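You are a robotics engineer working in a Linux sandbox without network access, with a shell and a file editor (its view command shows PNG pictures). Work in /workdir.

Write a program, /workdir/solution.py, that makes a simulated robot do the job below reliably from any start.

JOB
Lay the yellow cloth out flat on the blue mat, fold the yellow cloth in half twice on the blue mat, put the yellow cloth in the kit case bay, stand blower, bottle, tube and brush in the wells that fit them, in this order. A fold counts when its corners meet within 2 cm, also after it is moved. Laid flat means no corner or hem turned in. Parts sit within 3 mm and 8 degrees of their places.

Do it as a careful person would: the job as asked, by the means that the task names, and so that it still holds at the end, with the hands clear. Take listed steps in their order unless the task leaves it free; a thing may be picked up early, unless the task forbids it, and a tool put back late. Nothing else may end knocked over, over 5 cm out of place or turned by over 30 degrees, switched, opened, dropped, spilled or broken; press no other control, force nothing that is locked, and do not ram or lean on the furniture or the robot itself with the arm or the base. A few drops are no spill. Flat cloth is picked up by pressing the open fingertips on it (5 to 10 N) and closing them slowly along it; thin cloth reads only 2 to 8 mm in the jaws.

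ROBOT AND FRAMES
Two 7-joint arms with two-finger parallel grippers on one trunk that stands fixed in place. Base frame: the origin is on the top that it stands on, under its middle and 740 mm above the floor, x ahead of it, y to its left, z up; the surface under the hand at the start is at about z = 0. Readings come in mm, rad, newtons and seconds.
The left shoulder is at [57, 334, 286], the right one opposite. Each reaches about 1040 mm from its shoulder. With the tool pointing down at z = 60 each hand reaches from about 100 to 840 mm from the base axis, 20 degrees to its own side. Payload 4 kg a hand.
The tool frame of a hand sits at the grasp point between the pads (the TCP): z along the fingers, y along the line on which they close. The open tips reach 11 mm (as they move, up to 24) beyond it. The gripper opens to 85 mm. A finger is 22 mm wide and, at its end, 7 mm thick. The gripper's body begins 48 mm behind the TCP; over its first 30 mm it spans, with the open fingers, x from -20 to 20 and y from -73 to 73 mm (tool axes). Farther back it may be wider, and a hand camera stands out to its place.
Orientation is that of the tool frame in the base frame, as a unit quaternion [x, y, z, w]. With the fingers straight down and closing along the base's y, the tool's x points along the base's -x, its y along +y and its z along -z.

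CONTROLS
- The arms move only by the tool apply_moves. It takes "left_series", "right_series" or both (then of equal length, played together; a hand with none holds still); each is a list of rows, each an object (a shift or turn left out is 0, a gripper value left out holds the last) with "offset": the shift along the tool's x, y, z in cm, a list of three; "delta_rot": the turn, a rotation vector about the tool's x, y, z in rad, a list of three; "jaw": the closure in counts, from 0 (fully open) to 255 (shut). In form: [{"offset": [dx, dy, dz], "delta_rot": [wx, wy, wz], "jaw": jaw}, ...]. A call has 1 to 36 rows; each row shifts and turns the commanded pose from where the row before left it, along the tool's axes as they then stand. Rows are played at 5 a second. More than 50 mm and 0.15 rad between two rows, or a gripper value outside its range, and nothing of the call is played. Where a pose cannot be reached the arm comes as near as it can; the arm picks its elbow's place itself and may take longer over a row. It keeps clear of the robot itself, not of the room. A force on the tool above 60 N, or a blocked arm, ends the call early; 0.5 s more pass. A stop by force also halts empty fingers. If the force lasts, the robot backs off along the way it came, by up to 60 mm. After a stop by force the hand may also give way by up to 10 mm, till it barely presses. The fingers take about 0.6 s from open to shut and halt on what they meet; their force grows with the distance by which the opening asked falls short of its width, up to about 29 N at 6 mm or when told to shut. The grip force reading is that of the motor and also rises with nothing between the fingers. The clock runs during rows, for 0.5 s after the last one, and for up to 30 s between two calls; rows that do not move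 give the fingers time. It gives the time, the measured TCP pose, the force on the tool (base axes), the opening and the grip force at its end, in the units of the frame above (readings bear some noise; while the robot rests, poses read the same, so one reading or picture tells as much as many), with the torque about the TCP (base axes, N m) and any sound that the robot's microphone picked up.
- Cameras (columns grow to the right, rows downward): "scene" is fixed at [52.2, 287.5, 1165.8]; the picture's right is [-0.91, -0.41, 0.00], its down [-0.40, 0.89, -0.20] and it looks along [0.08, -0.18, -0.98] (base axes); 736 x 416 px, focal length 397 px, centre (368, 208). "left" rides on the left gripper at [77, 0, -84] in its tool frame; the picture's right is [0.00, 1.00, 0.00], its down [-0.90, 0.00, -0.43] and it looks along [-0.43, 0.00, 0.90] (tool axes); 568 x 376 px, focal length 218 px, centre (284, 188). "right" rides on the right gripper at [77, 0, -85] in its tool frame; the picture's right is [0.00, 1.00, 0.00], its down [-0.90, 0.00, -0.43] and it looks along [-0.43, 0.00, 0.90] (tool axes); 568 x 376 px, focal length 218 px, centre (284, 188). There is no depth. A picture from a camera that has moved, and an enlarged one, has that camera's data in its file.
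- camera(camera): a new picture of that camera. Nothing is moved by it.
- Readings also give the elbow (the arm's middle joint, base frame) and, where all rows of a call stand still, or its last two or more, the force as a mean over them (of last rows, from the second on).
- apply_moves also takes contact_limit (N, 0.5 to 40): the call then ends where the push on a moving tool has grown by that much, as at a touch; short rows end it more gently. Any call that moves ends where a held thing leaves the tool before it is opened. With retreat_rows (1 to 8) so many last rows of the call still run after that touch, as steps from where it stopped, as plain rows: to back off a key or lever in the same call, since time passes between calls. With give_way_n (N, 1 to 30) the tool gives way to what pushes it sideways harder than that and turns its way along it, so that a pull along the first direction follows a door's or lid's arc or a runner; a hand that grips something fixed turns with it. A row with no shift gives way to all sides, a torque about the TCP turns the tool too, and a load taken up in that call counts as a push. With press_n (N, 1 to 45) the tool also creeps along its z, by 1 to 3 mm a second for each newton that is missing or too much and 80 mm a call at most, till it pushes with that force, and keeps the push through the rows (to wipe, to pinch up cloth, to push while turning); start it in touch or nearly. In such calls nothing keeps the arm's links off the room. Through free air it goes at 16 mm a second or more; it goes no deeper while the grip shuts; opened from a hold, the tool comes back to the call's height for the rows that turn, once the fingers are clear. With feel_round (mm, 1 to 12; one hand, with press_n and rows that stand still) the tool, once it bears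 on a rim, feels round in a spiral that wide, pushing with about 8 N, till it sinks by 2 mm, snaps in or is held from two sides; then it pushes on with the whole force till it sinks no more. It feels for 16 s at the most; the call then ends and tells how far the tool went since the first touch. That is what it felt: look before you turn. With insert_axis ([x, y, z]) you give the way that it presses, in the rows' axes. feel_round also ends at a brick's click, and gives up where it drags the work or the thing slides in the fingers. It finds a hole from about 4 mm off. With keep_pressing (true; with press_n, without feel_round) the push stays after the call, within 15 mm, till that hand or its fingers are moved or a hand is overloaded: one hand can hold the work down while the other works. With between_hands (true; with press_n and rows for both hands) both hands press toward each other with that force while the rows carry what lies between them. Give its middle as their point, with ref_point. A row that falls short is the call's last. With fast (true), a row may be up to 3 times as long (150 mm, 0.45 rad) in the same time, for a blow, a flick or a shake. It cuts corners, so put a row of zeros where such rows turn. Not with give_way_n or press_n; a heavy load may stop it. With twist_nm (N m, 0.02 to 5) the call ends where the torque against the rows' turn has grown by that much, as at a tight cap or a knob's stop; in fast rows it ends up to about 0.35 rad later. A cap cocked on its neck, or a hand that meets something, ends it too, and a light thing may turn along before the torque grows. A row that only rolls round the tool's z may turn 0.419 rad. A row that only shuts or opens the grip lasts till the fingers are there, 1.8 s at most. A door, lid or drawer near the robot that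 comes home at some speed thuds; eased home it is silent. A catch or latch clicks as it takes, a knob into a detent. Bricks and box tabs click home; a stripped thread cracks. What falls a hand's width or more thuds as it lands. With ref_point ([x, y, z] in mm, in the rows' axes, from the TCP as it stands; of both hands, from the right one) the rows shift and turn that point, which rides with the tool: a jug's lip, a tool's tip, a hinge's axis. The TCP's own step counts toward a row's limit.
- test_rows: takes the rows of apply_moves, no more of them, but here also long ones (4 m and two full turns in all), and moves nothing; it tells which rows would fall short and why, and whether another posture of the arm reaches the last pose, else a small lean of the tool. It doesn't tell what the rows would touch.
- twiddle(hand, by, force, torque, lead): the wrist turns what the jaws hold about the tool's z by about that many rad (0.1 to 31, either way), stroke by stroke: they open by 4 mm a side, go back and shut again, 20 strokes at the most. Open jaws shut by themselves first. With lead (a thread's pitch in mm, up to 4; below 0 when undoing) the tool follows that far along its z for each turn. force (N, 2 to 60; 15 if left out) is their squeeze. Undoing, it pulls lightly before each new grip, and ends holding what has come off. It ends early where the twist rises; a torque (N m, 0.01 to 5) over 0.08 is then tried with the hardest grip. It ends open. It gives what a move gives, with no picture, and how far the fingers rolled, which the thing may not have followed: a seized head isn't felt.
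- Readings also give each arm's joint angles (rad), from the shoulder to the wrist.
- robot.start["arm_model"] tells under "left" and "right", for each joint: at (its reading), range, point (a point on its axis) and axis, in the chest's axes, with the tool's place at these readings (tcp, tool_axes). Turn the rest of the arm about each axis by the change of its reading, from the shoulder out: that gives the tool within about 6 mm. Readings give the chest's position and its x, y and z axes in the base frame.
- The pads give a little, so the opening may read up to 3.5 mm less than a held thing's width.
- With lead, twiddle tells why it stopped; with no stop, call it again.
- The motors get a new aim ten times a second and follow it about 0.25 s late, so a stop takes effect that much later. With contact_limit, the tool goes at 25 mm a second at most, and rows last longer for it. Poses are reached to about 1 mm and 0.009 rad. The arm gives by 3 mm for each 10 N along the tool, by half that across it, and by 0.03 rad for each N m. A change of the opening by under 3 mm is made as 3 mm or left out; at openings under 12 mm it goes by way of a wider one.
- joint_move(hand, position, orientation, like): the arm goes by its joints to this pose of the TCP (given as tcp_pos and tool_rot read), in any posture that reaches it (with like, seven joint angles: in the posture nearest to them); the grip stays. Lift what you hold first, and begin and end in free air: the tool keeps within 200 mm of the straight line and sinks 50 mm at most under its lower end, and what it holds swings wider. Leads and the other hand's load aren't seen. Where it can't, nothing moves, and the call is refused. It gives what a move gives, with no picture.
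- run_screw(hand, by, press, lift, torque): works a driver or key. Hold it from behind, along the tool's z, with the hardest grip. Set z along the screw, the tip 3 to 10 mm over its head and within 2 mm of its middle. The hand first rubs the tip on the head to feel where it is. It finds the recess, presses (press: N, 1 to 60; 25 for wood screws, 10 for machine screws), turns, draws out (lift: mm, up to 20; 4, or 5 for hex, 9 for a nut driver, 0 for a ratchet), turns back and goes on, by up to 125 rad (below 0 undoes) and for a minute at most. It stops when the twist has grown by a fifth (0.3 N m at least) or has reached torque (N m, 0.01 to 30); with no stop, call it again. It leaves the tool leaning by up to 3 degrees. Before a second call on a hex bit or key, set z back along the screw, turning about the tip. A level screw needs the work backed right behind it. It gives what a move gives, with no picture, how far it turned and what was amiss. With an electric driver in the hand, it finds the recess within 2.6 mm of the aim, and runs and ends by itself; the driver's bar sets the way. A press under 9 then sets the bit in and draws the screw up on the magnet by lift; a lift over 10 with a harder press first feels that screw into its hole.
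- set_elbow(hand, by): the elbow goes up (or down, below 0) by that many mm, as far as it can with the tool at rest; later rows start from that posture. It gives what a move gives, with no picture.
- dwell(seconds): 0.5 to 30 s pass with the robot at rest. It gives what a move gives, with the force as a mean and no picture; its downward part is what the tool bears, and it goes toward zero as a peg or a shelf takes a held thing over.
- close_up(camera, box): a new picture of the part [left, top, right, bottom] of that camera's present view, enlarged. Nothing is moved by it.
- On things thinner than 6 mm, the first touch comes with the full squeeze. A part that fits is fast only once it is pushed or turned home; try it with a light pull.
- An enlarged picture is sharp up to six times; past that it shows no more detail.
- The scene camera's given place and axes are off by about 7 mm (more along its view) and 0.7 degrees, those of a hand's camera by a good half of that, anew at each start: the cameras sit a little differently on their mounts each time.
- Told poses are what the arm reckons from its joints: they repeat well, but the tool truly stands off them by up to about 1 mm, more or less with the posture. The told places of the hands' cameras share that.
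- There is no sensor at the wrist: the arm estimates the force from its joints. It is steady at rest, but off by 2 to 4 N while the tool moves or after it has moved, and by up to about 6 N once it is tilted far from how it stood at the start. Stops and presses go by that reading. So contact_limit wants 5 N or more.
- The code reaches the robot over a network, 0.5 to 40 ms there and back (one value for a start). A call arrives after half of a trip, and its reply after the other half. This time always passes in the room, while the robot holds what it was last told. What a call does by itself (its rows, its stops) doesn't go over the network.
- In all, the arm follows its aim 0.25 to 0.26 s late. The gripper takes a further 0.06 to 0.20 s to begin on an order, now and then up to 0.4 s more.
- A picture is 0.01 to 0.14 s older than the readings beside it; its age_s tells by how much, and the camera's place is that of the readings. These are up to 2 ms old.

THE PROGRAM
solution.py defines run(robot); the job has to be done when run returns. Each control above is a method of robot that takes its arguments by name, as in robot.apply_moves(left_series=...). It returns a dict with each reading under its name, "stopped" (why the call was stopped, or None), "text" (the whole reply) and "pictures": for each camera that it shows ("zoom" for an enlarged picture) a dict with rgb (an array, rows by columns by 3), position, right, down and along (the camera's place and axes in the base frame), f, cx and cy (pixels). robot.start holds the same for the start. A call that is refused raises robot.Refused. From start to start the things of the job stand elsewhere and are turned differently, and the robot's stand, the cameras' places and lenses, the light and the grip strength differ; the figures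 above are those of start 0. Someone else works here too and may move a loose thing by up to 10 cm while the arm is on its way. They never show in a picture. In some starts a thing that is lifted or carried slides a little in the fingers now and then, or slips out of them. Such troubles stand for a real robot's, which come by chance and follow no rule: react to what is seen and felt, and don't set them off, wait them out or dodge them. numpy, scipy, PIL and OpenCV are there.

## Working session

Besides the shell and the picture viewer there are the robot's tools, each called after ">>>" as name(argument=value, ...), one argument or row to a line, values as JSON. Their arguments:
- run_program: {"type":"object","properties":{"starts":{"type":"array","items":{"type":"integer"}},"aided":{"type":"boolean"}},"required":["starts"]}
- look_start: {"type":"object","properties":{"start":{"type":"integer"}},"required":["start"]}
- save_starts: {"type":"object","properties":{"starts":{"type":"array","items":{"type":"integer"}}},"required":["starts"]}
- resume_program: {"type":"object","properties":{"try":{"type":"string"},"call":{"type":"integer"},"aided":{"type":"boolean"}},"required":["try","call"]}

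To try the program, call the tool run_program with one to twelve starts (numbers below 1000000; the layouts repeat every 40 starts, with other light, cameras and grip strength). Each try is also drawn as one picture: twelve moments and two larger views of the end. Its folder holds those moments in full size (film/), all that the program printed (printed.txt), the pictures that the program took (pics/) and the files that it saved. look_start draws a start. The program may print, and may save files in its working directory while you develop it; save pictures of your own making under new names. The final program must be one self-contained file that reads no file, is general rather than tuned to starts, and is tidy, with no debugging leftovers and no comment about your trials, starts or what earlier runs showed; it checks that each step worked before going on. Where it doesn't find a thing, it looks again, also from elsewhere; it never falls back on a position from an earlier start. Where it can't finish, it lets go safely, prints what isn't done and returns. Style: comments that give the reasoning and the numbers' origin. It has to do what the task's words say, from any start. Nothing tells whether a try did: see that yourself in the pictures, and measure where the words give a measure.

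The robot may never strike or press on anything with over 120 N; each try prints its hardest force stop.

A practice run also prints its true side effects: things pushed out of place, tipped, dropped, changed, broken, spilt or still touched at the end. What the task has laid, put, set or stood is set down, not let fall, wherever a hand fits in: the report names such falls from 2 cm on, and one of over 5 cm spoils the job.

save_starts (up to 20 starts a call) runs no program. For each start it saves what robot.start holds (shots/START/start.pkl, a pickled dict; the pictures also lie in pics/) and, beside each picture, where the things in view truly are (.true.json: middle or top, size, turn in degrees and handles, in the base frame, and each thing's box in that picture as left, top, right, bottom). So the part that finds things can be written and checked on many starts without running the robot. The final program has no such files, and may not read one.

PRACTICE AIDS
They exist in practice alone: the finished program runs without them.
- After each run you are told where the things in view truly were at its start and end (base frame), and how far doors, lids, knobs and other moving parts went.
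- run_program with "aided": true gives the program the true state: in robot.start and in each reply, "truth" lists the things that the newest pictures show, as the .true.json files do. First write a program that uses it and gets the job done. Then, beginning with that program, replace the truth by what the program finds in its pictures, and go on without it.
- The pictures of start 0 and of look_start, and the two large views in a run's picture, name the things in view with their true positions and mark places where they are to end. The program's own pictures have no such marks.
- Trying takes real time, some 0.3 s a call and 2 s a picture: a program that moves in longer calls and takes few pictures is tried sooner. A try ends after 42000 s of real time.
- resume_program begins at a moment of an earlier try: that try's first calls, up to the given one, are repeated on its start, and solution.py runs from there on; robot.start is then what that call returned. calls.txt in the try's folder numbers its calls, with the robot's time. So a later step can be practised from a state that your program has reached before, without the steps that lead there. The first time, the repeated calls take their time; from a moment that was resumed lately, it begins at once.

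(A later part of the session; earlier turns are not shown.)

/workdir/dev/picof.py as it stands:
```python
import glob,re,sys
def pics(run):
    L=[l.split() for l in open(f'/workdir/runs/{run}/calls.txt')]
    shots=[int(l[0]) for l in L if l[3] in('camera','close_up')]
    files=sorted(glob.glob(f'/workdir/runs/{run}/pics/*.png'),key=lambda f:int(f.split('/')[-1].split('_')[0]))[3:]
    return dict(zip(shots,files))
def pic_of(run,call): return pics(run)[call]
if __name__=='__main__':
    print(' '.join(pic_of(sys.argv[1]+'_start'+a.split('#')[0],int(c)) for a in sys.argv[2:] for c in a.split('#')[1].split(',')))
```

```bash
cd /workdir/dev; cat parts.py main.py; cat t54.py; cat final
```

```text
# ---------------------------------------------------------------- handling the four things

# The TCP's height on a thing. The pads lie on its widest part, and at 30 degrees of tilt
# the fingertips end just above the case when it stands in its well.
GRIP_HEIGHT = {"blower": 54.0, "bottle": 52.0, "tube": 52.0, "brush": 55.0}
GRIP_WIDTH = {"blower": 49.0, "bottle": 30.0, "tube": 22.0, "brush": 16.0}
PLAY = 20.0       # by which the jaws open wider than a thing
SQUEEZE = 7.0     # by which they are told to shut narrower: this gives their full force
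LOW = 5.0         # a carried thing's foot over the mat
LEVELS = (LOW, CASE_TOP + 11, 92.0, 128.0)  # the others clear the case, the three low things and the blower
HOVER = 75.0      # above a grip, for a last look
PARKED = 140.0    # the band along the mat's right edge that the cloth never sweeps
WELL_YAW = -60.0  # the right hand then leans past the things that already stand in the row


@dataclass(frozen=True)
class Hold:
    """How a thing sits between the pads. They centre it and leave it three freedoms: the hand's
    tilt at which it is upright, the TCP's height on it, and how far its axis misses the TCP."""
    hand: str
    name: str
    tilt: float
    height: float
    miss: float

    def thing(self, pose):
        across, axis = (pose.axes @ np.insert(heading(angle), 1, 0) for angle in (self.tilt, self.tilt - 90))
        return Thing(self.name, pose.pos - self.height * axis + self.miss * across, axis)

    def standing_at(self, foot, yaw):
        pose = tilted(np.zeros(3), yaw, self.tilt)
        return pose.moved(foot - self.thing(pose).foot)


def grip_on(thing, hand, yaw, tilt):
    """The pose that takes a thing, standing or lying, with this yaw and tilt, and the hold that it gives."""
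    pose = unwound(hand, tilted(thing.point(GRIP_HEIGHT[thing.name] if thing.upright else 42), yaw, tilt))
    tips = (pose.pos[2] - tip_reach(GRIP_WIDTH[thing.name]) * np.cos(np.radians(tilt))
            - HALF_FINGER * abs(np.sin(np.radians(tilt))))
    pose = pose.raised(max(thing.rims[..., 2].min() + 1.5 - tips, 0))
    axis, foot = thing.axis @ pose.axes, (thing.foot - pose.pos) @ pose.axes
    upright = bearing(axis[[0, 2]]) + 90
    return pose, Hold(hand, thing.name, upright, -foot @ axis, foot[[0, 2]] @ heading(upright))


class Parts:
    """Moves the blower, the bottle, the tube and the brush."""

    def __init__(self, site):
        self.site, self.arms = site, site.arms
        self.cloth = None  # balls over the cloth while it lies on the mat
        self.hold, self.width, self.likeness = None, None, None  # with the opening and the agreement as gripped

    def locate(self):
        """Finds the things that aren't in their wells, from further places if need be."""
        site, views = self.site, []
        low, high = np.array([10.0, site.right]), np.array([site.far, site.case.outline()[:, 1].max() + 20])
        for y, reaches in ((230, (440, 380)), (270, (380, 470)), (450, (380, 380)), (600, (380, 440))):
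            site.travel(site.lookout(site.right + y, reaches))
            views += [site.eyes.look(hand) for hand in HANDS]
            found = {}
            for name in (name for name in WELLS if name not in site.stood):
                thing, score = find_thing(views, name, low, high, site.case.ground)
                if thing is not None:
                    spot = thing.point(40)[:2]
                    close = [site.eyes.look(view.camera, thing.box(35)) for view in views[-2:] if view.shows(thing.point(40))]
                    thing, score = find_thing(close, name, spot - 60, spot + 60, site.case.ground)
                found[name] = (thing, score)
            log('locate', {n: (t and R0(t.foot), t and bool(t.upright), round(s, 2), t and miss(t)) for n, (t, s) in found.items()})
            site.things.update({name: thing for name, (thing, score) in found.items() if score > 0.45})
            missing = [name for name, (_, score) in found.items() if score <= 0.45]
            if not missing:
                return
        raise Trouble(f"the {missing[0]} wasn't found")

    def gap(self, hand, pose, opening, name):
        """The room round the hand; its fingertips may come close to the mat."""
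        middles, radii = hand_balls(pose, opening)
        return min(self.site.clearance((middles, radii), but=name), np.min((middles[:, 2] - radii)[radii > 6]) + 5)

    def grips(self, name, hands, toward, tilts):
        """The grips that keep clear of everything else, those first that have most room and turn least."""
        thing, grips = self.site.things[name], []
        if thing.upright:  # under 30 degrees the blower's nozzle would meet the gripper's body
            angles = itertools.product(range(0, 360, 15), [tilt for tilt in tilts if tilt >= 30 or name != "blower"])
        else:  # a quarter turn about the closing line is to stand it up
            angles = [(bearing(thing.axis) + 180 * (tilt < 0), tilt) for tilt in (45, 52, -22, -32, -45)]
        for (yaw, tilt), hand in itertools.product(angles, hands):
            pose, hold = grip_on(thing, hand, yaw, tilt)
            way = [pose.raised(z) for z in (0, 25, 50, HOVER)]
            if in_reach(hand, way[0]) and in_reach(hand, way[-1]):
                room = min(self.gap(hand, step, GRIP_WIDTH[name] + PLAY, name) for step in way)
                if room > 3:
                    cost = abs(pose.yaw - toward) / 25 + abs(tilt) / 5 + 8 * (hand == "left") - min(room, 22)
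                    grips.append((cost, pose, hold))
        return [grip[1:] for grip in sorted(grips, key=lambda grip: grip[0])]

    def room(self, thing):
        """The room round a thing in this place."""
        room = self.site.clearance(thing.balls, but=thing.name)
        return room if self.cloth is None else min(room, gap_between(thing.balls, self.cloth) + 9)

    def carrying_way(self, hold, start, foot, yaw):
        """Poses that take the held thing from the pose start to stand with its foot at this point. It is
        carried as low as it can be, by a detour if need be, so that a slip does least harm."""
        end, first_tilt = hold.standing_at(foot, yaw), start.lean @ heading(start.yaw)
        least_room = min(9, self.room(hold.thing(start)) - 2)

        def carried(station, level):
            pose = tilted(at_height(station, 0), *station[2:])
            return pose.raised(level - hold.thing(pose).rims[..., 2].min())

        def free(pose):
            thing = hold.thing(pose)
            return (in_reach(hold.hand, pose) and self.room(thing) > least_room
                    and thing.rims[..., 2].min() > self.site.case.ground(thing.foot)
                    and self.gap(hold.hand, pose, GRIP_WIDTH[hold.name], hold.name) > 3)

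        def levels_along(stations, below):
            levels = []
            for station in stations:
                levels.append(next((level for level in LEVELS if level < below and free(carried(station, level))), None))
                if levels[-1] is None:
                    return None
            return ndimage.maximum_filter1d(levels, 3)

        first, last, best, height = start.pos[:2], end.pos[:2], None, np.inf
        vias = [first + share * (last - first) + aside * left_of(unit(last - first))
                for aside in (0, 50, -50, 100, -100, 160, -160) for share in (0.5, 0.2, 0.8)]
        vias = [via for via in vias if 40 < via[0] < self.site.far - 20 and via[1] > self.site.right + 20]
        # A lying thing is turned upright where it lies or, for want of room there, where it arrives.
        tilts = [hold.tilt] if hold.thing(start).upright else [hold.tilt, first_tilt]
        for via, tilt in itertools.product(vias, tilts) if free(end) else ():
            turns = np.array([(*first, start.yaw, first_tilt), (*first, start.yaw, tilt), (*via, (start.yaw + yaw) / 2, tilt),
                              (*last, yaw, tilt), (*last, yaw, hold.tilt)])
            counts = np.ceil(np.max(np.abs(np.diff(turns, axis=0)) / (22, 22, 10, 10), axis=1))  # 22 mm or 10 degrees apart
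            stations = [station for old, new, count in zip(turns, turns[1:], counts)
                        for station in np.linspace(old, new, int(count), endpoint=False)]
            levels = levels_along([*stations, turns[-1]], height)
            if levels is not None:
                best, height = [*map(carried, [*stations, turns[-1]], levels), end], levels.max()
                if height <= max(foot[2], LOW):
                    break
        return best

    @staticmethod
    def stand_by(hand, point):
        """A pose in which the idle hand is out of the way of the other one at this point. For the wells,
        the left upper arm has to lean away from the right wrist."""
        if hand == "left" and point[1] > 150:
            return tilted([190, 650, 390], 150, 15)
        return tilted([430, np.clip(point[1] + 330 * SIDE[hand], -520, 500), 390], 90 * SIDE[hand], 25)

    def pick(self, name, pose, hold):
        """Takes a last look from above the grip, since the thing may have been moved, and grips it."""
        site, hand, thing = self.site, hold.hand, self.site.things[name]
        site.travel({hand: pose.raised(HOVER), OTHER[hand]: self.stand_by(OTHER[hand], thing.foot)}, GRIP_WIDTH[name] + PLAY)
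        views, z = [site.eyes.look(hand, thing.box(20))], site.case.ground(thing.point(40))
        if thing.upright:
            seen, score = refine(views, lambda x: standing(name, x, z), thing.foot[:2], [3.0, 3.0])
        else:
            seen, score = refine(views, lambda x: lying(name, x[:2], x[2], z),
                                 [*thing.point(40)[:2], bearing(thing.axis)], [3.0, 3.0, 6.0])
        shift = seen.point(hold.height) - thing.point(hold.height)
        log('pick', name, hand, round(pose.yaw), round(hold.tilt), R0(shift, 1), round(score, 2), miss(seen))
        if score < 0.45 or np.linalg.norm(shift) > 10:
            raise Trouble(f"the {name} is no longer where it was")
        pose = pose.moved(shift)
        self.arms.go(Step({hand: pose.raised(15)}, speed=90), Step({hand: pose}, speed=45), Step(rows=1))
        shut = Step(jaws={hand: GRIP_WIDTH[name] - SQUEEZE}, rows=4), Step(rows=2)
        if self.arms.move(*shut):  # a soft thing that gives in the jaws can end the call as if it had left them
            self.arms.move(*shut)
        log('grip', self.arms.width(hand), self.arms.readings[hand + '_finger_force'])
        self.hold, self.width = hold, self.arms.width(hand)
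        self.check_grip()
        self.likeness = agreement(self.view_of_hold(), hold.thing(self.arms.pose(hand)), BY_CASE)

    def check_grip(self):
        """Empty jaws reach the opening asked, and they close in on a thing that is slipping out."""
        hold, width = self.hold, self.arms.width(self.hold.hand)
        if not -SQUEEZE + 1 < width - GRIP_WIDTH[hold.name] < 6 or width < self.width - 2.5:
            self.hold = None
            raise Trouble(f"the {hold.name} isn't in the hand")

    def carry(self, foot, yaw):
        hand = self.hold.hand
        way = self.carrying_way(self.hold, self.arms.aim[hand], foot, yaw)
        if way is None:
            raise Trouble(f"no clear way was found for the {self.hold.name}")
        if SIDE[hand] * (foot[1] - way[0].pos[1]) < 0:  # the idle hand makes room first
            self.arms.go(Step({OTHER[hand]: self.stand_by(OTHER[hand], foot)}))
        self.arms.settle(Step({hand: way[0]}, speed=50), *(Step({hand: pose}, speed=80) for pose in way[1:]))
        self.check_grip()

    def view_of_hold(self):
        hand = self.hold.hand
        return self.site.eyes.look(hand, self.hold.thing(self.arms.pose(hand)).box(10))

    def look_at_hold(self):
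        """Measures the hold anew if the hand's camera no longer sees the thing as it was gripped.
        Returns by how far its foot has shifted sideways."""
        hold, pose, view = self.hold, self.arms.pose(self.hold.hand), self.view_of_hold()
        likeness = agreement(view, hold.thing(pose), BY_CASE)
        log('hold', round(self.likeness, 2), round(likeness, 2), 'true', true_hold(hold, pose))
        if DEBUG: dump_hold([view], hold, pose)
        if likeness > 0.65 * self.likeness:  # the fingers' shade alone takes up to a quarter
            return 0.0

        def fitted(turn):
            return refine([view], lambda x: Hold(hold.hand, hold.name, *x).thing(pose), [hold.tilt + turn, hold.height, hold.miss],
                          [4.0, 2.0, 2.0], result=lambda x: Hold(hold.hand, hold.name, *x), around_too=BY_CASE)

        new, score = max(map(fitted, (0, 14, -14, 30, -30)), key=lambda result: result[1])
        log('HOLD CHANGED', R0([new.tilt - hold.tilt, new.height - hold.height, new.miss - hold.miss], 1), round(score, 2), true_hold(new, pose))
        if score < 0.5 * self.likeness:
            self.hold = None
            raise Trouble(f"the {hold.name} has slid out of the grip")
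        self.hold, self.likeness = new, score
        return np.linalg.norm((new.thing(pose).foot - hold.thing(pose).foot)[:2])

    def release(self):
        hold, pose = self.hold, self.arms.aim[self.hold.hand]
        self.hold = None
        self.arms.settle(Step(jaws={hold.hand: GRIP_WIDTH[hold.name] + 14}, rows=4), Step(rows=1),
                         Step({hold.hand: pose.raised(25)}, speed=60), Step({hold.hand: pose.raised(HOVER)}, speed=120))

    def lower(self, foot, speed, limit=7):
        """Lowers the held thing's foot to this point, or till it meets something. Returns the height that it got to."""
        hand = self.hold.hand
        self.arms.move(Step({hand: self.hold.standing_at(foot, self.arms.aim[hand].yaw)}, speed=speed), contact_limit=limit)
        self.check_grip()
        return self.hold.thing(self.arms.pose(hand)).foot[2]

    def set_down(self, spot, yaw):
        """Stands the held thing on the mat."""
        hand, name = self.hold.hand, self.hold.name
        self.carry(at_height(spot, LOW), yaw)
        if self.look_at_hold():
            self.arms.go(*(Step({hand: self.hold.standing_at(at_height(spot, z), yaw)}, speed=40) for z in (15, 8)))
        self.lower(at_height(spot, -1.5), 15)
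        self.release()
        view = self.site.eyes.look(hand, standing(name, spot).box(20))
        self.site.things[name], score = refine([view], lambda x: standing(name, x), spot, [2.0, 2.0])
        log('stands', name, R0(self.site.things[name].foot[:2] - spot, 1), round(score, 2), miss(self.site.things[name]))
        if score < 0.45 or np.linalg.norm(self.site.things[name].foot[:2] - spot) > 8:
            raise Trouble(f"the {name} doesn't stand where it was set down")

    @staticmethod
    def blocks(spot, thing):
        """Whether something at this spot is in the way of the hand that leans over a fallen thing's top."""
        return not thing.upright and np.linalg.norm(spot[:2] - thing.point(100)[:2]) < 110

    def in_the_way(self, thing):
        return thing.rims[..., 1].max() > self.site.right + PARKED

    def kept_for_blower(self, spot):
        """The blower is held at a tilt at which the arm can't stand it near the shoulder. So till it is
        out of the cloth's way, the band's far end is kept for it and the open hand."""
        site = self.site
        return (self.cloth is not None and self.in_the_way(site.things["blower"])
                and spot[0] > site.far - 140 and spot[1] < site.right + PARKED + 40)

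    def parking(self, hold, start):
        """A free spot that this hold reaches, and the yaw there. While the cloth needs the mat, that is in the band
        along its right edge, though any spot will do for standing up what has fallen. Later it is in the open."""
        site, options = self.site, []
        best, width = (95 if self.cloth else 240), (112 if self.cloth and hold.thing(start).upright else 400)
        for spot in grid((160, site.right + 47), (site.far - 44, site.right + width), 16.0).reshape(-1, 2):
            room = self.room(standing(hold.name, spot))
            needed = (any(self.blocks(spot, thing) for thing in site.things.values() if thing.name != hold.name)
                      or hold.name != "blower" and self.kept_for_blower(spot))
            if room > 25 and not needed:
                # Next to the right shoulder it would be hard to take again.
                cost = (np.linalg.norm(spot - start.pos[:2]) / 10 + abs(spot[1] - site.right - best) / 3 - min(room, 45)
                        + max(290 - spot[0], 0) / 2)
                options += [(cost + abs(turn) / 8, spot, start.yaw + turn) for turn in range(-180, 181, 30)]

        def fits(spot, yaw):
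            pose = hold.standing_at(at_height(spot, 0), yaw)
            return (in_reach(hold.hand, pose) and in_reach(hold.hand, pose.raised(HOVER))
                    and min(self.gap(hold.hand, pose.raised(z), GRIP_WIDTH[hold.name] + PLAY, hold.name) for z in (0, 40)) > 10)

        places = (option[1:] for option in sorted(options, key=lambda option: option[0]) if fits(*option[1:]))
        return next(((spot, yaw) for spot, yaw in itertools.islice(places, 4)
                     if self.carrying_way(hold, start, at_height(spot, LOW), yaw)), None)

    def can_go(self, pose, hold):
        return self.site.way_to({hold.hand: pose, OTHER[hold.hand]: self.stand_by(OTHER[hold.hand], pose.pos)}) is not None

    def park(self, name):
        """Stands a thing aside or, if that can't be done, one that blocks it or takes up its room."""
        things = self.site.things
        blocking = [other for other, thing in things.items() if other != name and other not in self.site.stood
                    and (self.blocks(thing.foot, things[name]) or name == "blower" and self.kept_for_blower(thing.foot))]
        for each in [name] + blocking:
            for pose, hold in self.grips(each, HANDS, -90, (15, 30, 40))[:16]:
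                place = self.parking(hold, pose)
                if place and self.can_go(pose, hold):
                    self.pick(each, pose, hold)
                    self.set_down(*place)
                    return
        raise Trouble(f"no way was found to move the {name}")

    def recover(self):
        """After a step that failed: sets down what is still held, aside or else on the spot, and frees the hands."""
        def aside():
            place = self.parking(self.hold, self.arms.aim[self.hold.hand])
            if place:
                self.set_down(*place)

        def on_the_spot():
            self.lower(at_height(self.hold.thing(self.arms.aim[self.hold.hand]).foot, -2), 25)
            self.release()

        for way in (self.check_grip, aside, on_the_spot):
            try:
                if self.hold is not None:
                    way()
            except Trouble as trouble:
                print("While letting go:", trouble)
        self.hold = None
        self.site.withdraw()

    def clear_mat(self, outline):
        """Stands the things that the cloth would sweep over aside: first the blower, which needs most room."""
        spots = grid(outline.line.min(axis=0), outline.line.max(axis=0) + 20, 20.0).reshape(-1, 2)
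        middles = at_height(spots[outline.covers(spots)], 25)
        self.cloth = (middles, np.full(len(middles), 30.0))  # a heap is up to 55 high
        self.locate()
        troubles = 0
        for _ in range(12):
            waiting = sorted(filter(self.in_the_way, self.site.things.values()),
                             key=lambda thing: (thing.name != "blower", thing.foot[1]))
            if not waiting or troubles > 5:
                break
            try:
                self.park(waiting[troubles % len(waiting)].name)
            except Trouble as trouble:
                print("Trying again:", trouble)
                troubles += 1
                self.recover()
                self.locate()
        self.cloth = None

    def before_well(self, hold):
        """A point over the bay from which the hand's camera sees the well beside the held thing, and the yaw
        at which the hand has most room from there down into the well. None if it has no reach or room."""
        case, options = self.site.case, []
        well = case.well(hold.name)
        for yaw, way in itertools.product(WELL_YAW + np.arange(-28, 29, 7), (0, -20, -40)):
            point = at_height(well + 60 * heading(case.turn + way), LEVELS[1])
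            feet = [point, (point + at_height(well, point[2])) / 2] + [at_height(well, z) for z in (point[2], 20, CASE_FLOOR)]
            poses = [hold.standing_at(foot, yaw) for foot in feet]
            if in_reach(hold.hand, poses[0]) and in_reach(hold.hand, poses[-1]):
                room = min(gap_between(hand_balls(pose, GRIP_WIDTH[hold.name] + 14), balls)
                           for pose in poses for balls in self.site.others(hold.name))
                if room > 4:
                    options.append((abs(yaw - WELL_YAW) / 7 - way / 20 - min(room, 12), point, yaw))
        return min(options, key=lambda option: option[0])[1:] if options else None

    def well_grip(self, name):
        """A grip with which the right hand can take a standing thing to its well; None if there is none."""
        for tilt in (30, 36) if name == "blower" else (14, 20, 26, 31):
            place = self.before_well(Hold("right", name, tilt, GRIP_HEIGHT[name], 0))
            for pose, hold in self.grips(name, ["right"], WELL_YAW, [tilt])[:2] if place else ():
                way = self.carrying_way(hold, pose, *place)
                down = [hold.standing_at(at_height(self.site.case.well(name), z), place[1]) for z in (LEVELS[1], CASE_FLOOR)]
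                start = {"left": self.stand_by("left", place[0]), "right": pose.raised(CRUISE)}
                if way and self.can_go(pose, hold) and self.arms.can_follow([start, *({"right": step} for step in way[::5] + down)]):
                    return pose, hold
        return None

    def insert(self):
        """Carries the held thing to its well, measures both, and lowers it to the well's floor."""
        site, hand, name = self.site, self.hold.hand, self.hold.name
        for _ in range(3):
            place = self.before_well(self.hold)
            if place is None:
                raise Trouble(f"the {name}'s well is out of reach")
            self.carry(*place)
            guess, radius = site.case.well(name), WELLS[name][1]
            well = measure_well(site.eyes.look(hand, box_round(guess, radius + 14, CASE_TOP, CASE_TOP)), guess, radius)
            if well is not None:
                break
            site.follow_case(site.eyes.look("left"))
        else:
            raise Trouble(f"the {name}'s well wasn't found")
        site.move_case(fit_case(site.case, {name: well}))
        log('well', name, R0(well - guess, 1), 'true', true_well(name, well))
        if self.look_at_hold() > 3:
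            raise Trouble(f"the {name} has turned in the grip")
        self.arms.go(*(Step({hand: self.hold.standing_at(at_height(well, z), place[1])}, speed=60)
                       for z in (LEVELS[1], CASE_TOP + 6)))
        if DEBUG: SPY.peek(); log('above', miss(standing(name, well, CASE_TOP + 5)))
        self.enter(well)
        foot = self.hold.thing(self.arms.pose(hand)).foot
        self.lower(at_height(foot, CASE_FLOOR - 1), 20, 14)
        log('seated', R0(self.hold.thing(self.arms.pose(hand)).foot - at_height(well, 0), 1))
        self.release()
        site.move_case(fit_case(site.case, {name: foot[:2]}))
        if not in_well(site.eyes.look(hand, standing(name, foot).box(20)), name, foot[:2]):
            raise Trouble(f"the {name} doesn't stand in its well")

    def enter(self, well):
        """Brings the held thing's foot past the well's rim. A touch on the chamfer stops the arm too, and feeling
        round with a thing that is already in would drag the case, so a second, plain push comes first."""
        hand = self.hold.hand
        for limit in (7, 6):
            z = self.lower(at_height(well, CASE_TOP - 9), 12, limit)
            log('entered', round(z))
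            if z < CASE_TOP - 4:
                return
        down = -UP @ self.arms.aim[hand].axes
        self.arms.move(Step({hand: self.arms.aim[hand]}, rows=5), press_n=8, feel_round=5, insert_axis=down.tolist())
        self.check_grip()
        if self.hold.thing(self.arms.pose(hand)).foot[2] > CASE_TOP - 4:
            self.arms.go(Step({hand: self.arms.aim[hand].raised(20)}, speed=60))
            raise Trouble(f"the {self.hold.name} didn't go into its well")

    def seen_in_well(self, name):
        """Looks at the case from the other side: a thing that slipped may have landed in its well."""
        site = self.site
        site.travel({"left": site.over_case(), "right": self.stand_by("right", site.case.centre - (0, 150))})
        site.follow_case(site.eyes.look("left"))
        return in_well(site.eyes.look("left", standing(name, site.case.well(name)).box(20)), name, site.case.well(name))

    def stand(self, name):
        """Stands a thing in its well. One that has fallen, or that the right hand can't take, is first parked."""
        for _ in range(6):
            try:
                grip = self.well_grip(name) if self.site.things[name].upright else None
                if grip is None:
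                    self.park(name)
                    continue
                self.pick(name, *grip)
                self.insert()
                break
            except Trouble as trouble:
                print("Trying again:", trouble)
                self.recover()
                if self.seen_in_well(name):
                    break
                self.locate()
        else:
            raise Trouble(f"the {name} couldn't be stood in its well")
        self.site.stood.append(name)
        self.site.move_case(self.site.case)
        if DEBUG: SPY.peek(); log('STOOD', name, miss(self.site.things[name]))
# ---------------------------------------------------------------- the job


def check_case(site):
    """A last look, with the hands clear: all that was put into the case has to be there still."""
    site.travel({"left": site.over_case(), "right": Parts.stand_by("right", site.case.centre - (0, 150))})
    case = site.case
    view = site.eyes.look("left", box_round(case.centre, CASE_HALF + 15, 0, 60))
    amiss = [name for name in WELLS if not in_well(site.eyes.look("left", site.things[name].box(20)), name, case.well(name))]
    outline = Outline([view], case.outline().min(axis=0), case.outline().max(axis=0), case.ground(case.centre))
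    log('CHECK', amiss, round(outline.area / (CLOTH / 2) ** 2, 2), R0(np.min(BAY_HALF - np.abs(case.local(outline.line) - BAY_MIDDLE), axis=0)))
    if not case.in_bay(outline.line, -6):  # from one side, the packet's height shifts its outline by that much
        amiss.append("cloth")
    if amiss:
        raise Trouble(f"the case doesn't show the {' and the '.join(amiss)} in place")


def persist(step, recover):
    """Tries a step up to three times, and leaves the hands free after each failure. Returns whether it worked."""
    for _ in range(3):
        try:
            step()
            return True
        except Trouble as trouble:
            print("A step failed:", trouble)
            recover()
    return False


def run(robot):
    site = Site(robot)
    cloth, parts = Cloth(site), Parts(site)
    steps = [("finding the case and the mat", site.survey, site.withdraw),
             ("making room on the mat", lambda: parts.clear_mat(cloth.look()), parts.recover),
             ("laying out, folding and stowing the cloth", cloth.finish, cloth.recover),
             ("finding the four things", parts.locate, parts.recover),
             *((f"standing the {name} in its well", partial(parts.stand, name), parts.recover) for name in WELLS),
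             ("checking the case", partial(check_case, site), site.withdraw)]
    for index, (_, step, recover) in enumerate(steps):
        if not persist(step, recover):
            print("Not done:", "; ".join(title for title, *_ in steps[index:]))
            return
    print("Done: the cloth lies folded in the bay, and the four things stand in their wells.")
from fake import *
from picof import pics
P=pics('065_start39');s=site(345,360)
def V(c,cam,hue={}):
    v=View(cam,load(P[c]),np.zeros(6),hue.get(cam))
    if cam not in hue: hue[cam]=v.mat_hue=float(np.median(v.hsv[0][v.blue]))
    return v
low,high=np.array([10.0,s.right]),np.array([s.far,s.case.outline()[:,1].max()+20])
if __name__=='__main__':
  for whole,close in (((887,888),(889,890,891,892)),((902,903),(904,905,906,907))):
    views=[V(whole[0],'left'),V(whole[1],'right')]
    for name in ('bottle','tube','brush'):
        t,sc=find_thing(views,name,low,high,s.case.ground)
        print(name,t and (np.round(t.foot),np.round(t.axis,2)),round(sc,2))
        if t is None: continue
        for c in close:
            v=V(c,'left' if load(P[c])['position'][1]>-100 else 'right');spot=t.point(40)[:2]
            if v.shows(t.point(40)):
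                t2,s2=find_thing([v],name,spot-60,spot+60,s.case.ground);print('    ',c,t2 and (np.round(t2.foot),np.round(t2.axis,2)),round(s2,2))cat: final: No such file or directory
```

```bash
cd /workdir; ls; cat final 2>/dev/null; cat dev/survey.py
```

```text
__pycache__
dev
final
fl
lg
ll
mk
mont.py
pics
pl
runs
shots
solution.py
start0
summ.py
sv
#!/usr/bin/env python3
import re,ast,sys
src='\n\n\n'.join(open(f'/workdir/dev/{n}.py').read().strip('\n') for n in 'head core vision survey outline hang cloth parts main'.split())+'\n'
src=src.replace('"""\n\n\nfrom dataclasses','"""\nfrom dataclasses')
out=''.join(l for l in src.splitlines(True) if not re.match(r'\s*(log\(|if DEBUG)',l))
ast.parse(out)
assert not re.search(r'\b(DEBUG|SPY|log|R0|dump\w*|keep\w*\(|pickle|open\()',re.sub(r'#.*|""".*?"""','',out).replace('keeps','')),re.findall(r'.*\b(?:DEBUG|SPY|log|R0|pickle)\b.*',out)
open(sys.argv[1] if len(sys.argv)>1 else '/workdir/solution.py','w').write(out);print(len(out.splitlines()),'lines')
# ---------------------------------------------------------------- the survey


CRUISE = 190.0  # TCP height at which fingers and camera pass over the tallest thing, the blower (116)
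# The mast's foot and the arms' bases, as stacks of balls.
POSTS = (np.array([(x, y, z) for x, y in ((0, 0), (60, 330), (60, -330)) for z in range(0, 200, 30)], float),
         np.repeat([68.0, 55.0, 55.0], 7))


class Site:
    """The robot with what it has learnt of the table: the case, the mat's edges and the cameras' corrections."""

    def __init__(self, robot):
        self.robot = robot
        self.arms = Arms(robot)
        self.eyes = Eyes(robot, self.arms)
        self.case, self.far, self.right = None, None, None
        self.things, self.stood = {}, []  # by name; the names of those that stand in their wells
        if DEBUG: globals()['SITE'] = self

    def others(self, but):
        return [POSTS] + [thing.balls for name, thing in self.things.items() if name != but]

    def clearance(self, balls, but=None):
        """The least gap between these balls and the case's walls, the robot's posts and the things."""
        middles, radii = balls
        local = self.case.local(middles)
        outside = np.linalg.norm(np.maximum(np.abs(local) - CASE_HALF, 0), axis=1)
        inside = np.maximum(np.min(BAY_HALF - np.abs(local - BAY_MIDDLE), axis=1), 0)
        walls = np.hypot(outside + inside, np.maximum(middles[:, 2] - CASE_TOP, 0))
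        return min(np.min(walls - radii), *(gap_between(balls, other) for other in self.others(but)))

    def over_case(self):
        """A pose from which the left camera has all wells in sight, ahead of its fingers."""
        return tilted([370, self.case.centre[1] + 125, 390], 90, 25)

    def follow_case(self, view):
        """Checks in a whole view that the case is where it was, and finds it anew if it isn't."""
        empty = [name for name in WELLS if name not in self.stood] or list(WELLS)[-1:]
        wells = measure_wells(view, self.case, empty)
        if len(wells) < min(len(empty), 2):
            case, match = match_case(view, self.case.turn + np.arange(-32, 33, 2))
            log('case anew', R0(case.centre), case.turn, round(match, 2))
            if match > 0.45 and np.abs(case.outline() - self.case.outline()).max() > 6:
                self.move_case(fit_case(case, measure_wells(view, case, empty)))

    def move_case(self, case):
        self.case = case
        self.things.update({name: standing(name, case.well(name), CASE_FLOOR) for name in self.stood})

    def lookout(self, y, reaches):
        """Poses from which the cameras look down on the mat from either side of y. Each sees 420 mm
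        toward the other and 60 the other way, where its fingers begin. From x = 380 on, the
        upper arms lean forward, away from where the first joint winds."""
        return {hand: tilted([x, y + 195 * SIDE[hand], 380], 70 * SIDE[hand], 25) for hand, x in zip(HANDS, reaches)}

    def way_to(self, goal, opening=JAW_MAX):
        """A way through the air to these poses on which the empty hands keep apart; None if there is none."""
        now = self.arms.aim
        goal = {**now, **goal}
        high = {hand: now[hand].raised(max(CRUISE - now[hand].pos[2], 0)) for hand in HANDS}
        over = {hand: goal[hand].raised(max(CRUISE - goal[hand].pos[2], 0)) for hand in HANDS}

        def apart(poses):
            between = (poses["left"].pos - poses["right"].pos) * [1, 1, 0]
            shift = unit(between) * max(380 - np.linalg.norm(between), 0) / 2
            return {hand: poses[hand].moved(SIDE[hand] * shift) for hand in HANDS}

        # At the ends of this line, high over the table, each hand can turn any way.
        free = {hand: Pose([420, 230 * SIDE[hand], 330], high[hand].yaw) for hand in HANDS}
        detours = [[], [apart(over)], [apart(high)], [apart(high), apart(over)]]
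        detours += [[apart(high), {**apart(high), hand: apart(over)[hand]}, apart(over)] for hand in HANDS]
        detours += [[free, {hand: replace(free[hand], yaw=over[hand].yaw) for hand in HANDS}]]
        widest = max(opening, *self.arms.jaw.values())
        least = min(4, hands_gap(high, widest) - 2, hands_gap(over, widest) - 2)
        for detour in detours:
            way = [high, *detour, over, goal]
            passed = [poses for first, last in zip(way, way[1:-1]) for poses in along_way(first, last)]
            if all(hands_gap(poses, widest) > least for poses in passed) and self.arms.can_follow(way):
                return way
        return None

    def unwind(self, limit):
        """Moves close by a shoulder wind that arm's first joint toward its stop. While it is unwound
        the hand may sink by 50 mm, so it is first lifted."""
        wound = [hand for hand in HANDS if self.arms.winding(hand) > limit]
        low = {hand: pose.raised(CRUISE + 50 - pose.pos[2]) for hand, pose in self.arms.aim.items() if pose.pos[2] < CRUISE + 45}
        if wound and low:
            self.arms.move(Step(low), Step(rows=1))
        for hand in wound:
            self.arms.unwind(hand)

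    def travel(self, goal, opening=JAW_MAX):
        for limit in (50, 12):
            self.unwind(limit)
            way = self.way_to(goal, opening)
            if way:
                self.arms.settle(Step(way[0]), *(Step(poses, dict.fromkeys(HANDS, opening)) for poses in way[1:]))
                return
        raise Trouble("no clear way was found for the hands")

    def withdraw(self):
        """Opens the jaws a little wider than they stand, and lifts the hands straight off the table."""
        self.arms.move(Step(jaws={hand: min(self.arms.width(hand) + 20, JAW_MAX) for hand in HANDS}, rows=4))
        self.arms.move(Step({hand: pose.raised(max(CRUISE - pose.pos[2], 0)) for hand, pose in self.arms.aim.items()}, speed=100))

    def find_case(self):
        for x, y in ((420, 60), (380, 160), (460, -40)):
            self.travel({hand: tilted([x, y + 140 * SIDE[hand], 330], 30 * SIDE[hand], 25) for hand in HANDS})
            views = [self.eyes.look(camera) for camera in self.eyes.mounts]
            case, match = max((match_case(view) for view in views), key=lambda result: result[1])
            if match > 0.6:
                return case, views
        raise Trouble("the kit case wasn't found")

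    def survey(self):
        """Sees the wells and the mat's edges with each hand turned several ways, which shows up the
        errors of its camera's mount: they turn with the hand, and the table doesn't."""
        case, views = self.find_case()
        strip = case.place(STRIP_MIDDLE)

        def over(dx, dy, z, yaw, tilt):
            return tilted(at_height(strip + [dx, dy], z), yaw, tilt)

        views += [self.eyes.look(camera, case.strip_box()) for camera in self.eyes.mounts]
        aside = tilted([430, strip[1] + 200, 400], 90, 25)
        for left, right, near in ((over(60, 60, 230, 75, 25), over(100, -520, 300, -100, 25), "left"),
                                  (over(50, 40, 300, 170, 12), over(100, -480, 300, -175, 15), "left"),
                                  (aside, over(20, -100, 190, -85, 30), "right"),
                                  (aside, over(70, -100, 190, -25, 10), "right")):
            self.unwind(50)
            self.arms.settle(Step({"left": left, "right": right}))
            views += [self.eyes.look(near, case.strip_box()), self.eyes.look(near)]
            if near == "left":
                views.append(self.eyes.look("right"))
        self.case, self.far, self.right = calibrate(self.eyes, views, case)
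        if DEBUG: keep(self)
```

```bash
cd /workdir/dev; sed -n 1,400p cloth.py
```

```text
# ---------------------------------------------------------------- handling the cloth

PRESS = 0.8       # the arm gives 3 mm for 10 N: this and the cloth's 1.7 mm press with about 8 N
INSET = 9.0       # of a pinch from the corner: the finger covers it, or it would fold round the finger
SLACK = 3.0       # left between two grips, since taut cloth would be pulled out of one
RIDGE = 1.4, 2.75  # one layer's ridge reads 1.5 to 2.4 in the jaws; less slips out, and more is two layers
EMPTY = 0.25      # shut jaws read 0.0, and 0.7 more for each layer between them
BUNCHED = 7.0     # four layers and their creases read less, as long as they lie flat
AJAR = 12.0       # the opening for stroking the cloth, which would wedge between shut fingertips
NEAR = 125.0      # the least x for hanging cloth, which then clears the mast's foot
HANG = np.array([350.0, 40.0, 470.0])  # the cloth's diagonal (424) then hangs clear of the case
HANG_YAWS = 135.0 + np.arange(-150, 151, 30)
WATCH = tilted([350, -220, 215], -90, 75)
ASIDE = {"left": tilted([430, 400, 330], 90, 30), "right": tilted([430, -330, 250], -90, 45)}
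RIM = 7.0         # of the table's white edge shows beyond the mat
# The held end's way onto the lower one: how far short of it, how high, and the lean of a hand that has it
# by its faces. A higher arch would lift the lower half; under a lower one the crease has to roll, and drags it.
ARCH = ((110, 118, 8), (62, 100, 18), (30, 62, 24), (10, 28, 28), (0, 12, 28))
LOOP = 7.0                # of the lower half goes into the crease's loop when it is trailed down
TRAIL = 228.0             # how far the lower end trails behind hands that are 120 high
NARROW = 0.75 * CLOTH     # tells a folded side from a whole one
OPEN = 0.87 * CLOTH ** 2  # with this area no more than corners and hems are turned in
LEANS = sorted(itertools.product((0, 5, -5, 10, -10, 15, -15, 20, -20, 28, 35), repeat=2), key=np.linalg.norm)
HEAP, FLAT, STRIP, PACKET, STOWED = range(5)
ROUNDS, PATIENCE = 70, 2200.0  # looks and seconds, after which the cloth is given up: several times what it needs
# How far an end is to overhang the table. A finger needs 6 mm to lift it from below, also of a layer
# that ends short; from 24 on, it droops out of the finger's reach.
OVERHANG = {STRIP: 14.5, PACKET: 18.0}


def holding(point, yaw, lean):
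    """The pose that has the shut fingertips' middle at this point."""
    pose = Pose(point, yaw, lean)
    return pose.moved(-tip_reach(0) * pose.axes[:, 2])


def tips_at(point, yaw, tilt):
    """The pose with the shut fingertips' middle above this point, and their lowest edge at its height."""
    return holding(point + HALF_FINGER * abs(np.sin(np.radians(tilt))) * UP, yaw, tilt * heading(yaw))


def tips_of(pose):
    return pose.pos + tip_reach(0) * pose.axes[:, 2]


def eased(hand, pose):
    """The pose, leant about its fingertips as little as it takes to be in reach."""
    away = unit((pose.wrist - SHOULDER[hand])[:2])
    options = (holding(tips_of(pose), pose.yaw, pose.lean + way * more * away) for more in range(0, 41, 4) for way in (1, -1))
    return next((option for option in options if in_reach(hand, option)), pose)


def abreast(middle, span, z, lean, turn=0.0):
    """Both hands side by side, closing along the bearing turn and leaning that way.
    So close together, they have their cameras on the outer sides and lean apart."""
    ahead, aside = heading(turn), heading(turn + 90)
    return {hand: eased(hand, holding(at_height(middle + SIDE[hand] * span / 2 * aside, z), turn + 270 * SIDE[hand],
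                                      lean * ahead + 5 * SIDE[hand] * aside)) for hand in HANDS}


def opened_back(poses, opening):
    """The same hands, opened so that their far fingertips stay where they are."""
    return {hand: pose.moved((tip_reach(0) - tip_reach(opening)) * pose.axes[:, 2]
                             - opening / 2 * np.sign(pose.axes[0, 1]) * pose.axes[:, 1])
            for hand, pose in poses.items()}


def shifted(poses, xy=(0, 0), z=0.0):
    return {hand: pose.moved(at_height(xy, z)) for hand, pose in poses.items()}


def span_of(poses):
    return tips_of(poses["left"]) - tips_of(poses["right"])


def spaced(poses, by):
    """Both hands' poses, this much further apart."""
    return {hand: pose.moved(SIDE[hand] * by / 2 * unit(span_of(poses))) for hand, pose in poses.items()}


@dataclass(frozen=True, eq=False)
class Mark:
    """A point of a hem at which a hand is to pinch it. The fingers shut across the hem,
    the outer one from 3 on the cloth; narrower pinches often push up no ridge."""
    rim: np.ndarray
    inward: np.ndarray
    opening: float = 31.0

    @property
    def depth(self):
        return self.opening + 3

    @property
    def point(self):
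        """Where the fingertips meet."""
        return at_height(self.rim + self.depth * self.inward, 0)

    @property
    def slide(self):
        """How far the hand slides while it shuts: the inner finger stays put, so the cloth isn't dragged."""
        return self.opening / 2 * self.inward


class CreaseMark(Mark):
    """Here the fingers shut along the hem, wholly on the cloth, and push up the start of a crease."""
    depth, slide = HALF_FINGER + 5, np.zeros(2)


def edge_marks(edge):
    return [Mark(rim, edge.inward) for rim in (edge.start + INSET * edge.along, edge.end - INSET * edge.along)]


@dataclass(frozen=True)
class Way:
    """Both hands' poses from a pinch to its release, and the mark that each one takes."""
    cost: float
    poses: list
    marks: dict


def cheapest(ways):
    return min(filter(None, ways), key=lambda way: way.cost, default=None)


class Cloth:
    """Lays the cloth out, folds it and puts it into the bay. It looks before each step and
    goes on from the state that it sees, so a step that failed is made good."""

    def __init__(self, site):
        self.site, self.arms = site, site.arms
        self.stage, self.tries, self.spreads, self.swept = HEAP, 0, 0, False
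        self.held = 0  # the bearing that the hem faces by which it was last laid
        self.random = np.random.default_rng(1)

    @property
    def middle(self):
        """Where the flat cloth is to lie: 18 inside the mat's far edge and 45 from the case."""
        return np.array([self.site.far - 18, self.site.case.outline()[:, 1].min() - 45]) - CLOTH / 2

    @property
    def brink(self):
        """The x of the table's far edge."""
        return self.site.far + RIM

    @property
    def overhang(self):
        return OVERHANG[self.stage]

    def floor(self, xy):
        return CASE_FLOOR if self.site.case.in_bay(xy) else 0.0

    def look(self):
        """Finds the cloth and checks on the case from afar, then takes the outline from four sides."""
        site = self.site
        site.travel({**site.lookout(self.middle[1], (380, 380)), "left": site.over_case()})
        whole = [site.eyes.look(hand) for hand in HANDS]
        site.follow_case(whole[0])
        rough = Outline(whole, (10, site.right), (site.far + 50, site.case.centre[1] + 140))
        low, high = rough.line.min(axis=0) - 30, rough.line.max(axis=0) + 30
        box, views = box_round((low + high) / 2, (high - low) / 2, 0, 20), []
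        for reaches in ((380, 480), (480, 380)):
            site.travel(site.lookout(np.clip(rough.middle[1], -150, 220), reaches))
            views += [site.eyes.look(hand, box) for hand in HANDS]
        outline = Outline(views, low, high, self.floor(rough.middle) + 1)
        if DEBUG: dump(outline, self)
        return outline

    def stage_of(self, outline):
        """What the outline shows. A heap can look like a fold, so it counts one step on at the most."""
        lengths = np.array(sorted(outline.side_pairs, key=sum))
        stray = max(outline.stray(edge) for edge in outline.sides)
        beyond = outline.line[:, 0].max() - self.site.far

        def sized(*bounds):
            return stray < 14 and all(low < length < high for pair, (low, high) in zip(lengths, bounds) for length in pair)

        # Corners that miss leave the cloth wider than its half by half of that, and two sides of unequal length.
        whole, half, quarter = (CLOTH - 17, CLOTH + 14), (CLOTH / 2 - 17, CLOTH / 2 + 8), (CLOTH / 2 - 17, CLOTH / 2 + 11)
        stages = {STOWED: sized(quarter, quarter) and self.site.case.in_bay(outline.line, -2),
                  PACKET: sized(quarter, quarter) and not self.site.case.in_bay(outline.middle),
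                  STRIP: sized(half, whole) and np.ptp(lengths[0]) < 11 and np.ptp(lengths[1]) < 16,
                  FLAT: sized(whole, whole) and beyond < 4 and not outline.ears and outline.area > 0.96 * CLOTH ** 2}
        log('sides', R0(lengths), round(stray, 1), len(outline.ears), round(outline.area / CLOTH ** 2, 3), round(beyond))
        return max((stage for stage, seen in stages.items() if seen and beyond < RIM + 32 and stage <= self.stage + 1), default=HEAP)

    # ------------------------------------------------------------ pinching

    def has_room(self, hand, pose, opening, margin=8.0):
        return in_reach(hand, pose) and self.site.clearance(hand_balls(pose, opening)) > margin

    @staticmethod
    def pressed(poses, opening, slide):
        """Where the hands press on the mat with open fingers if, on shutting, they are to slide to these poses."""
        return shifted(poses, -np.asarray(slide), tip_reach(opening) - tip_reach(0) - PRESS)

    def pinch(self, poses, opening, slide=(0, 0)):
        """Presses the fingertips on the cloth, shuts them and lifts them just off it. Returns the jaws' openings."""
        start = self.pressed(poses, opening, slide)
        self.arms.go(Step(shifted(start, z=13), speed=120), Step(start, speed=30), Step(rows=1),
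                     Step(shifted(poses, z=-PRESS), dict.fromkeys(poses, 0), rows=7), Step(rows=2),
                     Step(shifted(poses, z=6), speed=30), Step(rows=1))
        log('pinch', [self.arms.width(h) for h in poses])
        return {hand: self.arms.width(hand) for hand in poses}

    def unpinch(self, poses, opening, slide=(0, 0)):
        """Undoes a pinch: the fingertips press on the cloth and draw its ridge flat as they open."""
        end = self.pressed(poses, opening + 3, slide)
        self.arms.go(Step(shifted(poses, z=-PRESS), speed=30), Step(end, dict.fromkeys(poses, opening + 3), rows=7),
                     Step(rows=1), Step(shifted(end, z=9), speed=30), Step(shifted(end, z=70)))

    def pair_way(self, marks, stations):
        """The best way for both hands through these pairs of points, closing across the line between them.
        They lean along it as little as it takes to have reach and room. None if no way does."""
        ways, opening = [], marks[0].opening + 4
        for first, *cameras in itertools.product((0, 1), (0, 180), (0, 180)):
            ends = {"left": first, "right": 1 - first}
            turns = np.unwrap([bearing(pair[first] - pair[1 - first]) for pair in stations], period=360)
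            if np.abs(wrap(turns - 90)).max() > 112:  # the arms would cross
                continue
            yaws, apart = {}, {}
            for hand, camera in zip(HANDS, cameras):
                halfway = Pose(stations[len(turns) // 2][ends[hand]], turns.mean() + camera)
                yaws[hand] = turns - turns.mean() + unwound(hand, halfway).yaw
                apart[hand] = SIDE[hand] * (-1 if camera else 1)

            def poses_at(index, leans):
                return {hand: tips_at(stations[index][ends[hand]], yaws[hand][index], apart[hand] * lean)
                        for hand, lean in zip(HANDS, leans)}

            def fits(poses):
                return (all(self.has_room(hand, pose, opening) for hand, pose in poses.items())
                        and hands_gap(poses, opening) > 4 and arms_gap(poses) > 10)

            take = next((leans for leans in LEANS
                         if fits(poses_at(0, leans)) and fits(shifted(poses_at(0, leans), -marks[0].slide))), None)
            lay = take and next((leans for leans in LEANS if fits(poses_at(-1, leans))), None)
            for start, end in ((take, take), (take, lay)) if lay else ():
                poses = [{hand: eased(hand, pose) for hand, pose in poses_at(index, leans).items()}
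                         for index, leans in enumerate(np.linspace(start, end, len(stations)))]
                if all(fits(pair) for pair in poses):
                    turning = sum(abs(yaws[hand][0] - self.arms.aim[hand].yaw) for hand in HANDS) / 40
                    ways.append(Way(np.abs([start, end]).sum() + np.ptp(turns) / 6 + turning, poses,
                                    {hand: marks[index] for hand, index in ends.items()}))
                    break
        return cheapest(ways)

    def trailing_way(self, marks, lead, hang, end, outward, run):
        """The way to lift the cloth by these marks till it hangs free, and to trail it down for the length
        of run till the hands are at either side of end. What faced the bearing lead then faces outward."""
        points, back, swing = np.array([mark.point for mark in marks]), -heading(outward), wrap(outward - lead)
        start, end = points.mean(axis=0), at_height(end, self.floor(end))

        def station(middle, share):
            return middle + turned(points - start, share * swing)

        # The hands rise over the cloth's middle, so that it isn't dragged.
        up = at_height(start[:2] + 0.45 * hang * np.mean([mark.inward for mark in marks], axis=0), hang + CASE_TOP)
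        up[0] = max(up[0], NEAR)
        top = end + at_height(run * back, hang + CASE_TOP - end[2])
        stations = [points, station(start + [0.1, 0.1, 0.3] * (up - start), 0)]
        stations += [station(up + share * (top - up), share) for share in np.linspace(0, 1, int(abs(swing) / 25) + 3)]
        # The lower hem is either brushed along the mat before it lies down, or drawn in over the table's
        # edge, which catches what is tucked under and turns it out.
        down = (((0, hang - 70), (55, hang - 95), (150, 0.42 * hang)) if outward
                else ((0, hang), (40, hang - 14), (0.42 * hang, 0.72 * hang)))
        # The flap beyond the pinch comes down straight, or it would catch on the mat and tuck under.
        stations += [station(end + at_height((run - gone) * back, z), 1) for gone, z in down + (
            (run - 14, 30), (run - 17, 11), (run - 14, 3), (run, 0))]
        return self.pair_way(marks, stations)

    def get_ready(self, ready, opening, onward):
        """Brings the open hands to these poses. Returns whether they can go on from there through the further ones."""
        for limit in (30, 10):
            self.site.unwind(limit)
            self.site.travel(ready, opening)
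            if self.arms.can_follow(onward):
                return True
        return False

    def take(self, outline, way):
        """Pinches one layer of the cloth at the way's marks, after a last look from just above; more widely if a hand
        gets no ridge. Returns the way's further poses, spaced to suit the grips, and the opening that the pinch
        began with; None if the hands can't go there or took hold badly."""
        marks, shifts = way.marks, {}
        if not self.get_ready(shifted(way.poses[0], -marks["left"].slide, 70), marks["left"].opening, way.poses):
            return None
        log('way', round(way.cost), [(round(p.yaw), round(p.lean @ heading(p.yaw))) for q in (way.poses[0], way.poses[-1]) for p in q.values()])
        for hand, mark in marks.items():
            shift = outline.shift_in(self.site.eyes.look(hand, box_round(mark.rim, 55, 0, 5)), mark.rim + 8 * mark.inward)
            if shift is None and self.stage == HEAP:  # high folds shift with the point of view
                return None
            if shift is None:
                raise Trouble("the cloth is no longer where it was")
            shifts[hand] = at_height(shift + outline.rim(mark.rim, mark.inward) * mark.inward, 0)
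        for wider, nearer in ((0, 0), (8, 12)):
            mark = replace(marks["left"], opening=marks["left"].opening + wider)
            poses = spaced({hand: pose.moved(shifts[hand] + mark.point - marks["left"].point)
                            for hand, pose in way.poses[0].items()}, -nearer)
            if not all(self.has_room(hand, pose, mark.opening + 4, 5) for hand, pose in shifted(poses, -mark.slide).items()):
                return None
            widths = self.pinch(poses, mark.opening, mark.slide).values()
            if RIDGE[0] < min(widths) and max(widths) < RIDGE[1]:
                more = np.linalg.norm(span_of(poses)) - np.linalg.norm(span_of(way.poses[0])) - SLACK
                return [spaced(pair, more) for pair in way.poses[1:]], mark.opening
            self.unpinch(poses, mark.opening, mark.slide)
            if max(widths) > RIDGE[1] or self.stage != HEAP:
                break
        return None

    # ------------------------------------------------------------ laying it flat

    @staticmethod
    def handles(outline):
        """The stretches of hem by which the cloth can be trailed out, each with its flaws in mm."""
        if outline.area < OPEN:
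            return outline.hems + [(edge, 60 + (CLOTH - edge.length) / 3)
                                   for edge in outline.hem_parts if 120 < edge.length < CLOTH - 25]

        def eared(tip):
            return any(np.linalg.norm(ear.tip - tip) < 30 for ear in outline.ears)

        def cut(tip):
            return np.linalg.norm(outline.line - tip, axis=1).min() * (1.5 if eared(tip) else 0.7)

        # A corner that is held stays as it is, so a hem should have its full length and no ear.
        sides = [(Edge(side.start + cut(side.start) * side.along, side.end - cut(side.end) * side.along), 25)
                 for side in outline.sides]
        return [(edge, flaws + 2 * abs(CLOTH - edge.length) + 25 * (eared(edge.start) + eared(edge.end)))
                for edge, flaws in outline.hems + sides]

    def spread(self, outline):
        """Trails the cloth out by the neatest hem, or by a long part of one. Returns whether it did.
        A corner that tucked under tends to do so again, so chance has a growing share in the choice."""
        plans = []
        for number, (edge, flaws) in enumerate(sorted(self.handles(outline), key=lambda pair: pair[1])[:5]):
            marks, lead = edge_marks(edge), bearing(-edge.inward)
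            for outward in (0, 180):
                if abs(wrap(outward - lead)) < 125 and max(mark.rim[0] for mark in marks) < self.site.far + 3:
                    end = self.middle + (CLOTH / 2 - marks[0].depth + outward / 30) * heading(outward)
                    run = self.brink + 45 - end[0] if outward else min(end[0] - NEAR, 370)
                    way = self.trailing_way(marks, lead, np.hypot(CLOTH, CLOTH - edge.length) - marks[0].depth + 5, end, outward, run)
                    if way:
                        # Only the table's edge turns tucks out, and only in a hem that it hasn't just had.
                        tucks_stay = (outline.area > OPEN) * (45 * (outward == 0) + 45 * (abs(wrap(lead - self.held)) < 45))
                        chance = self.random.uniform(0, 6 * self.spreads)
                        plans.append((flaws + tucks_stay + way.cost / 4 + chance, number, way, outward))
        tried = []
        for _, number, way, outward in sorted(plans, key=lambda plan: plan[0]):
            if number not in tried and len(tried) < 3:
                tried.append(number)
                log('spread', round(np.linalg.norm(span_of(way.poses[0])) + 2 * INSET), 'faces', round(bearing(-way.marks['left'].inward)), 'to', outward)
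                path, opening = self.take(outline, way) or (None, None)
                if path:
                    self.arms.go(*(Step(poses, speed=150) for poses in path[:-7]), Step(rows=4),
                                 *(Step(poses, speed=speed) for poses, speed in zip(path[-7:-1], (150, 100, 130, 130, 50, 40))))
                    self.unpinch(path[-1], opening, -(opening / 2 + 1.5) * heading(outward))
                    self.held = outward
                    return True
        return False

    def sweep(self, ear):
        """Turns out a corner that is folded over on top. A shut fingertip catches the flap from the inside,
        rises with it, tips it over its fold and smooths it down. Returns whether a hand had the room."""
        ways = []
        for hand, side, tilt in itertools.product(HANDS, (90, -90), (0, 12, -12, 24)):
            first = unwound(hand, tips_at(at_height(ear.tip, 0), bearing(ear.inward) + side, tilt))
            way = [first.moved(at_height((inside + 7) * ear.inward, z)) for inside, z in (
                (2 * ear.gap + 18, 15), (2 * ear.gap + 18, 3), (2 * ear.gap - 4, 3), (ear.gap, 8), (ear.gap - 8, 8),
                (ear.gap - 18, 1.5), (ear.gap - 28, 1.5), (ear.gap - 28, 70))]
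            if all(self.has_room(hand, pose, 0) for pose in way):
                ways.append((abs(tilt) + abs(first.yaw - self.arms.aim[hand].yaw) / 20, hand, way))
        if not ways:
            return False
        _, hand, way = min(ways, key=lambda option: option[0])
        log('sweep', hand, R0(ear.tip), round(ear.gap))
        self.site.travel({hand: way[0].raised(55), OTHER[hand]: ASIDE[OTHER[hand]]}, 0)
        self.arms.go(*(Step({hand: pose}, speed=speed) for pose, speed in zip(way, (120, 30, 50, 50, 50, 40, 40, 120))))
        return True

    def smooth(self, outline):
        """Wrinkles keep their shape and leave the cloth out of square. So the fingertips press on it near two corners
        and slide apart: it follows them, since they have more friction than the mat, till it is taut. This is done along both
        diagonals, or along two opposite sides, whichever fall shorter. Returns whether any fell short by more than 7 mm."""
        tips = outline.tips
        marks = [Mark(tip, unit(outline.middle - tip), 28) for tip in tips]

        def lack(pair):
            return CLOTH * np.sqrt(2 - (pair[1] - pair[0]) % 2) - np.linalg.norm(tips[pair[1]] - tips[pair[0]])

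        pairs = max((((0, 2), (1, 3)), ((0, 1), (2, 3)), ((1, 2), (0, 3))), key=lambda pairs: max(map(lack, pairs)))
        log('lack', R0([lack(p) for p in ((0, 2), (1, 3), (0, 1), (2, 3), (1, 2), (0, 3))]))
        if max(map(lack, pairs)) < 7:
            return False
        for pair in sorted(pairs, key=lack):
            ends = [marks[index] for index in pair]
            points = np.array([mark.point for mark in ends])
            pull = (min(lack(pair), 35) + 9) / 2 * unit(points[0] - points[1])
            way = lack(pair) > 2 and self.pair_way(ends, [points, points + [pull, -pull]])
            if way:
                start, end = (shifted(poses, z=-PRESS) for poses in way.poses)
```

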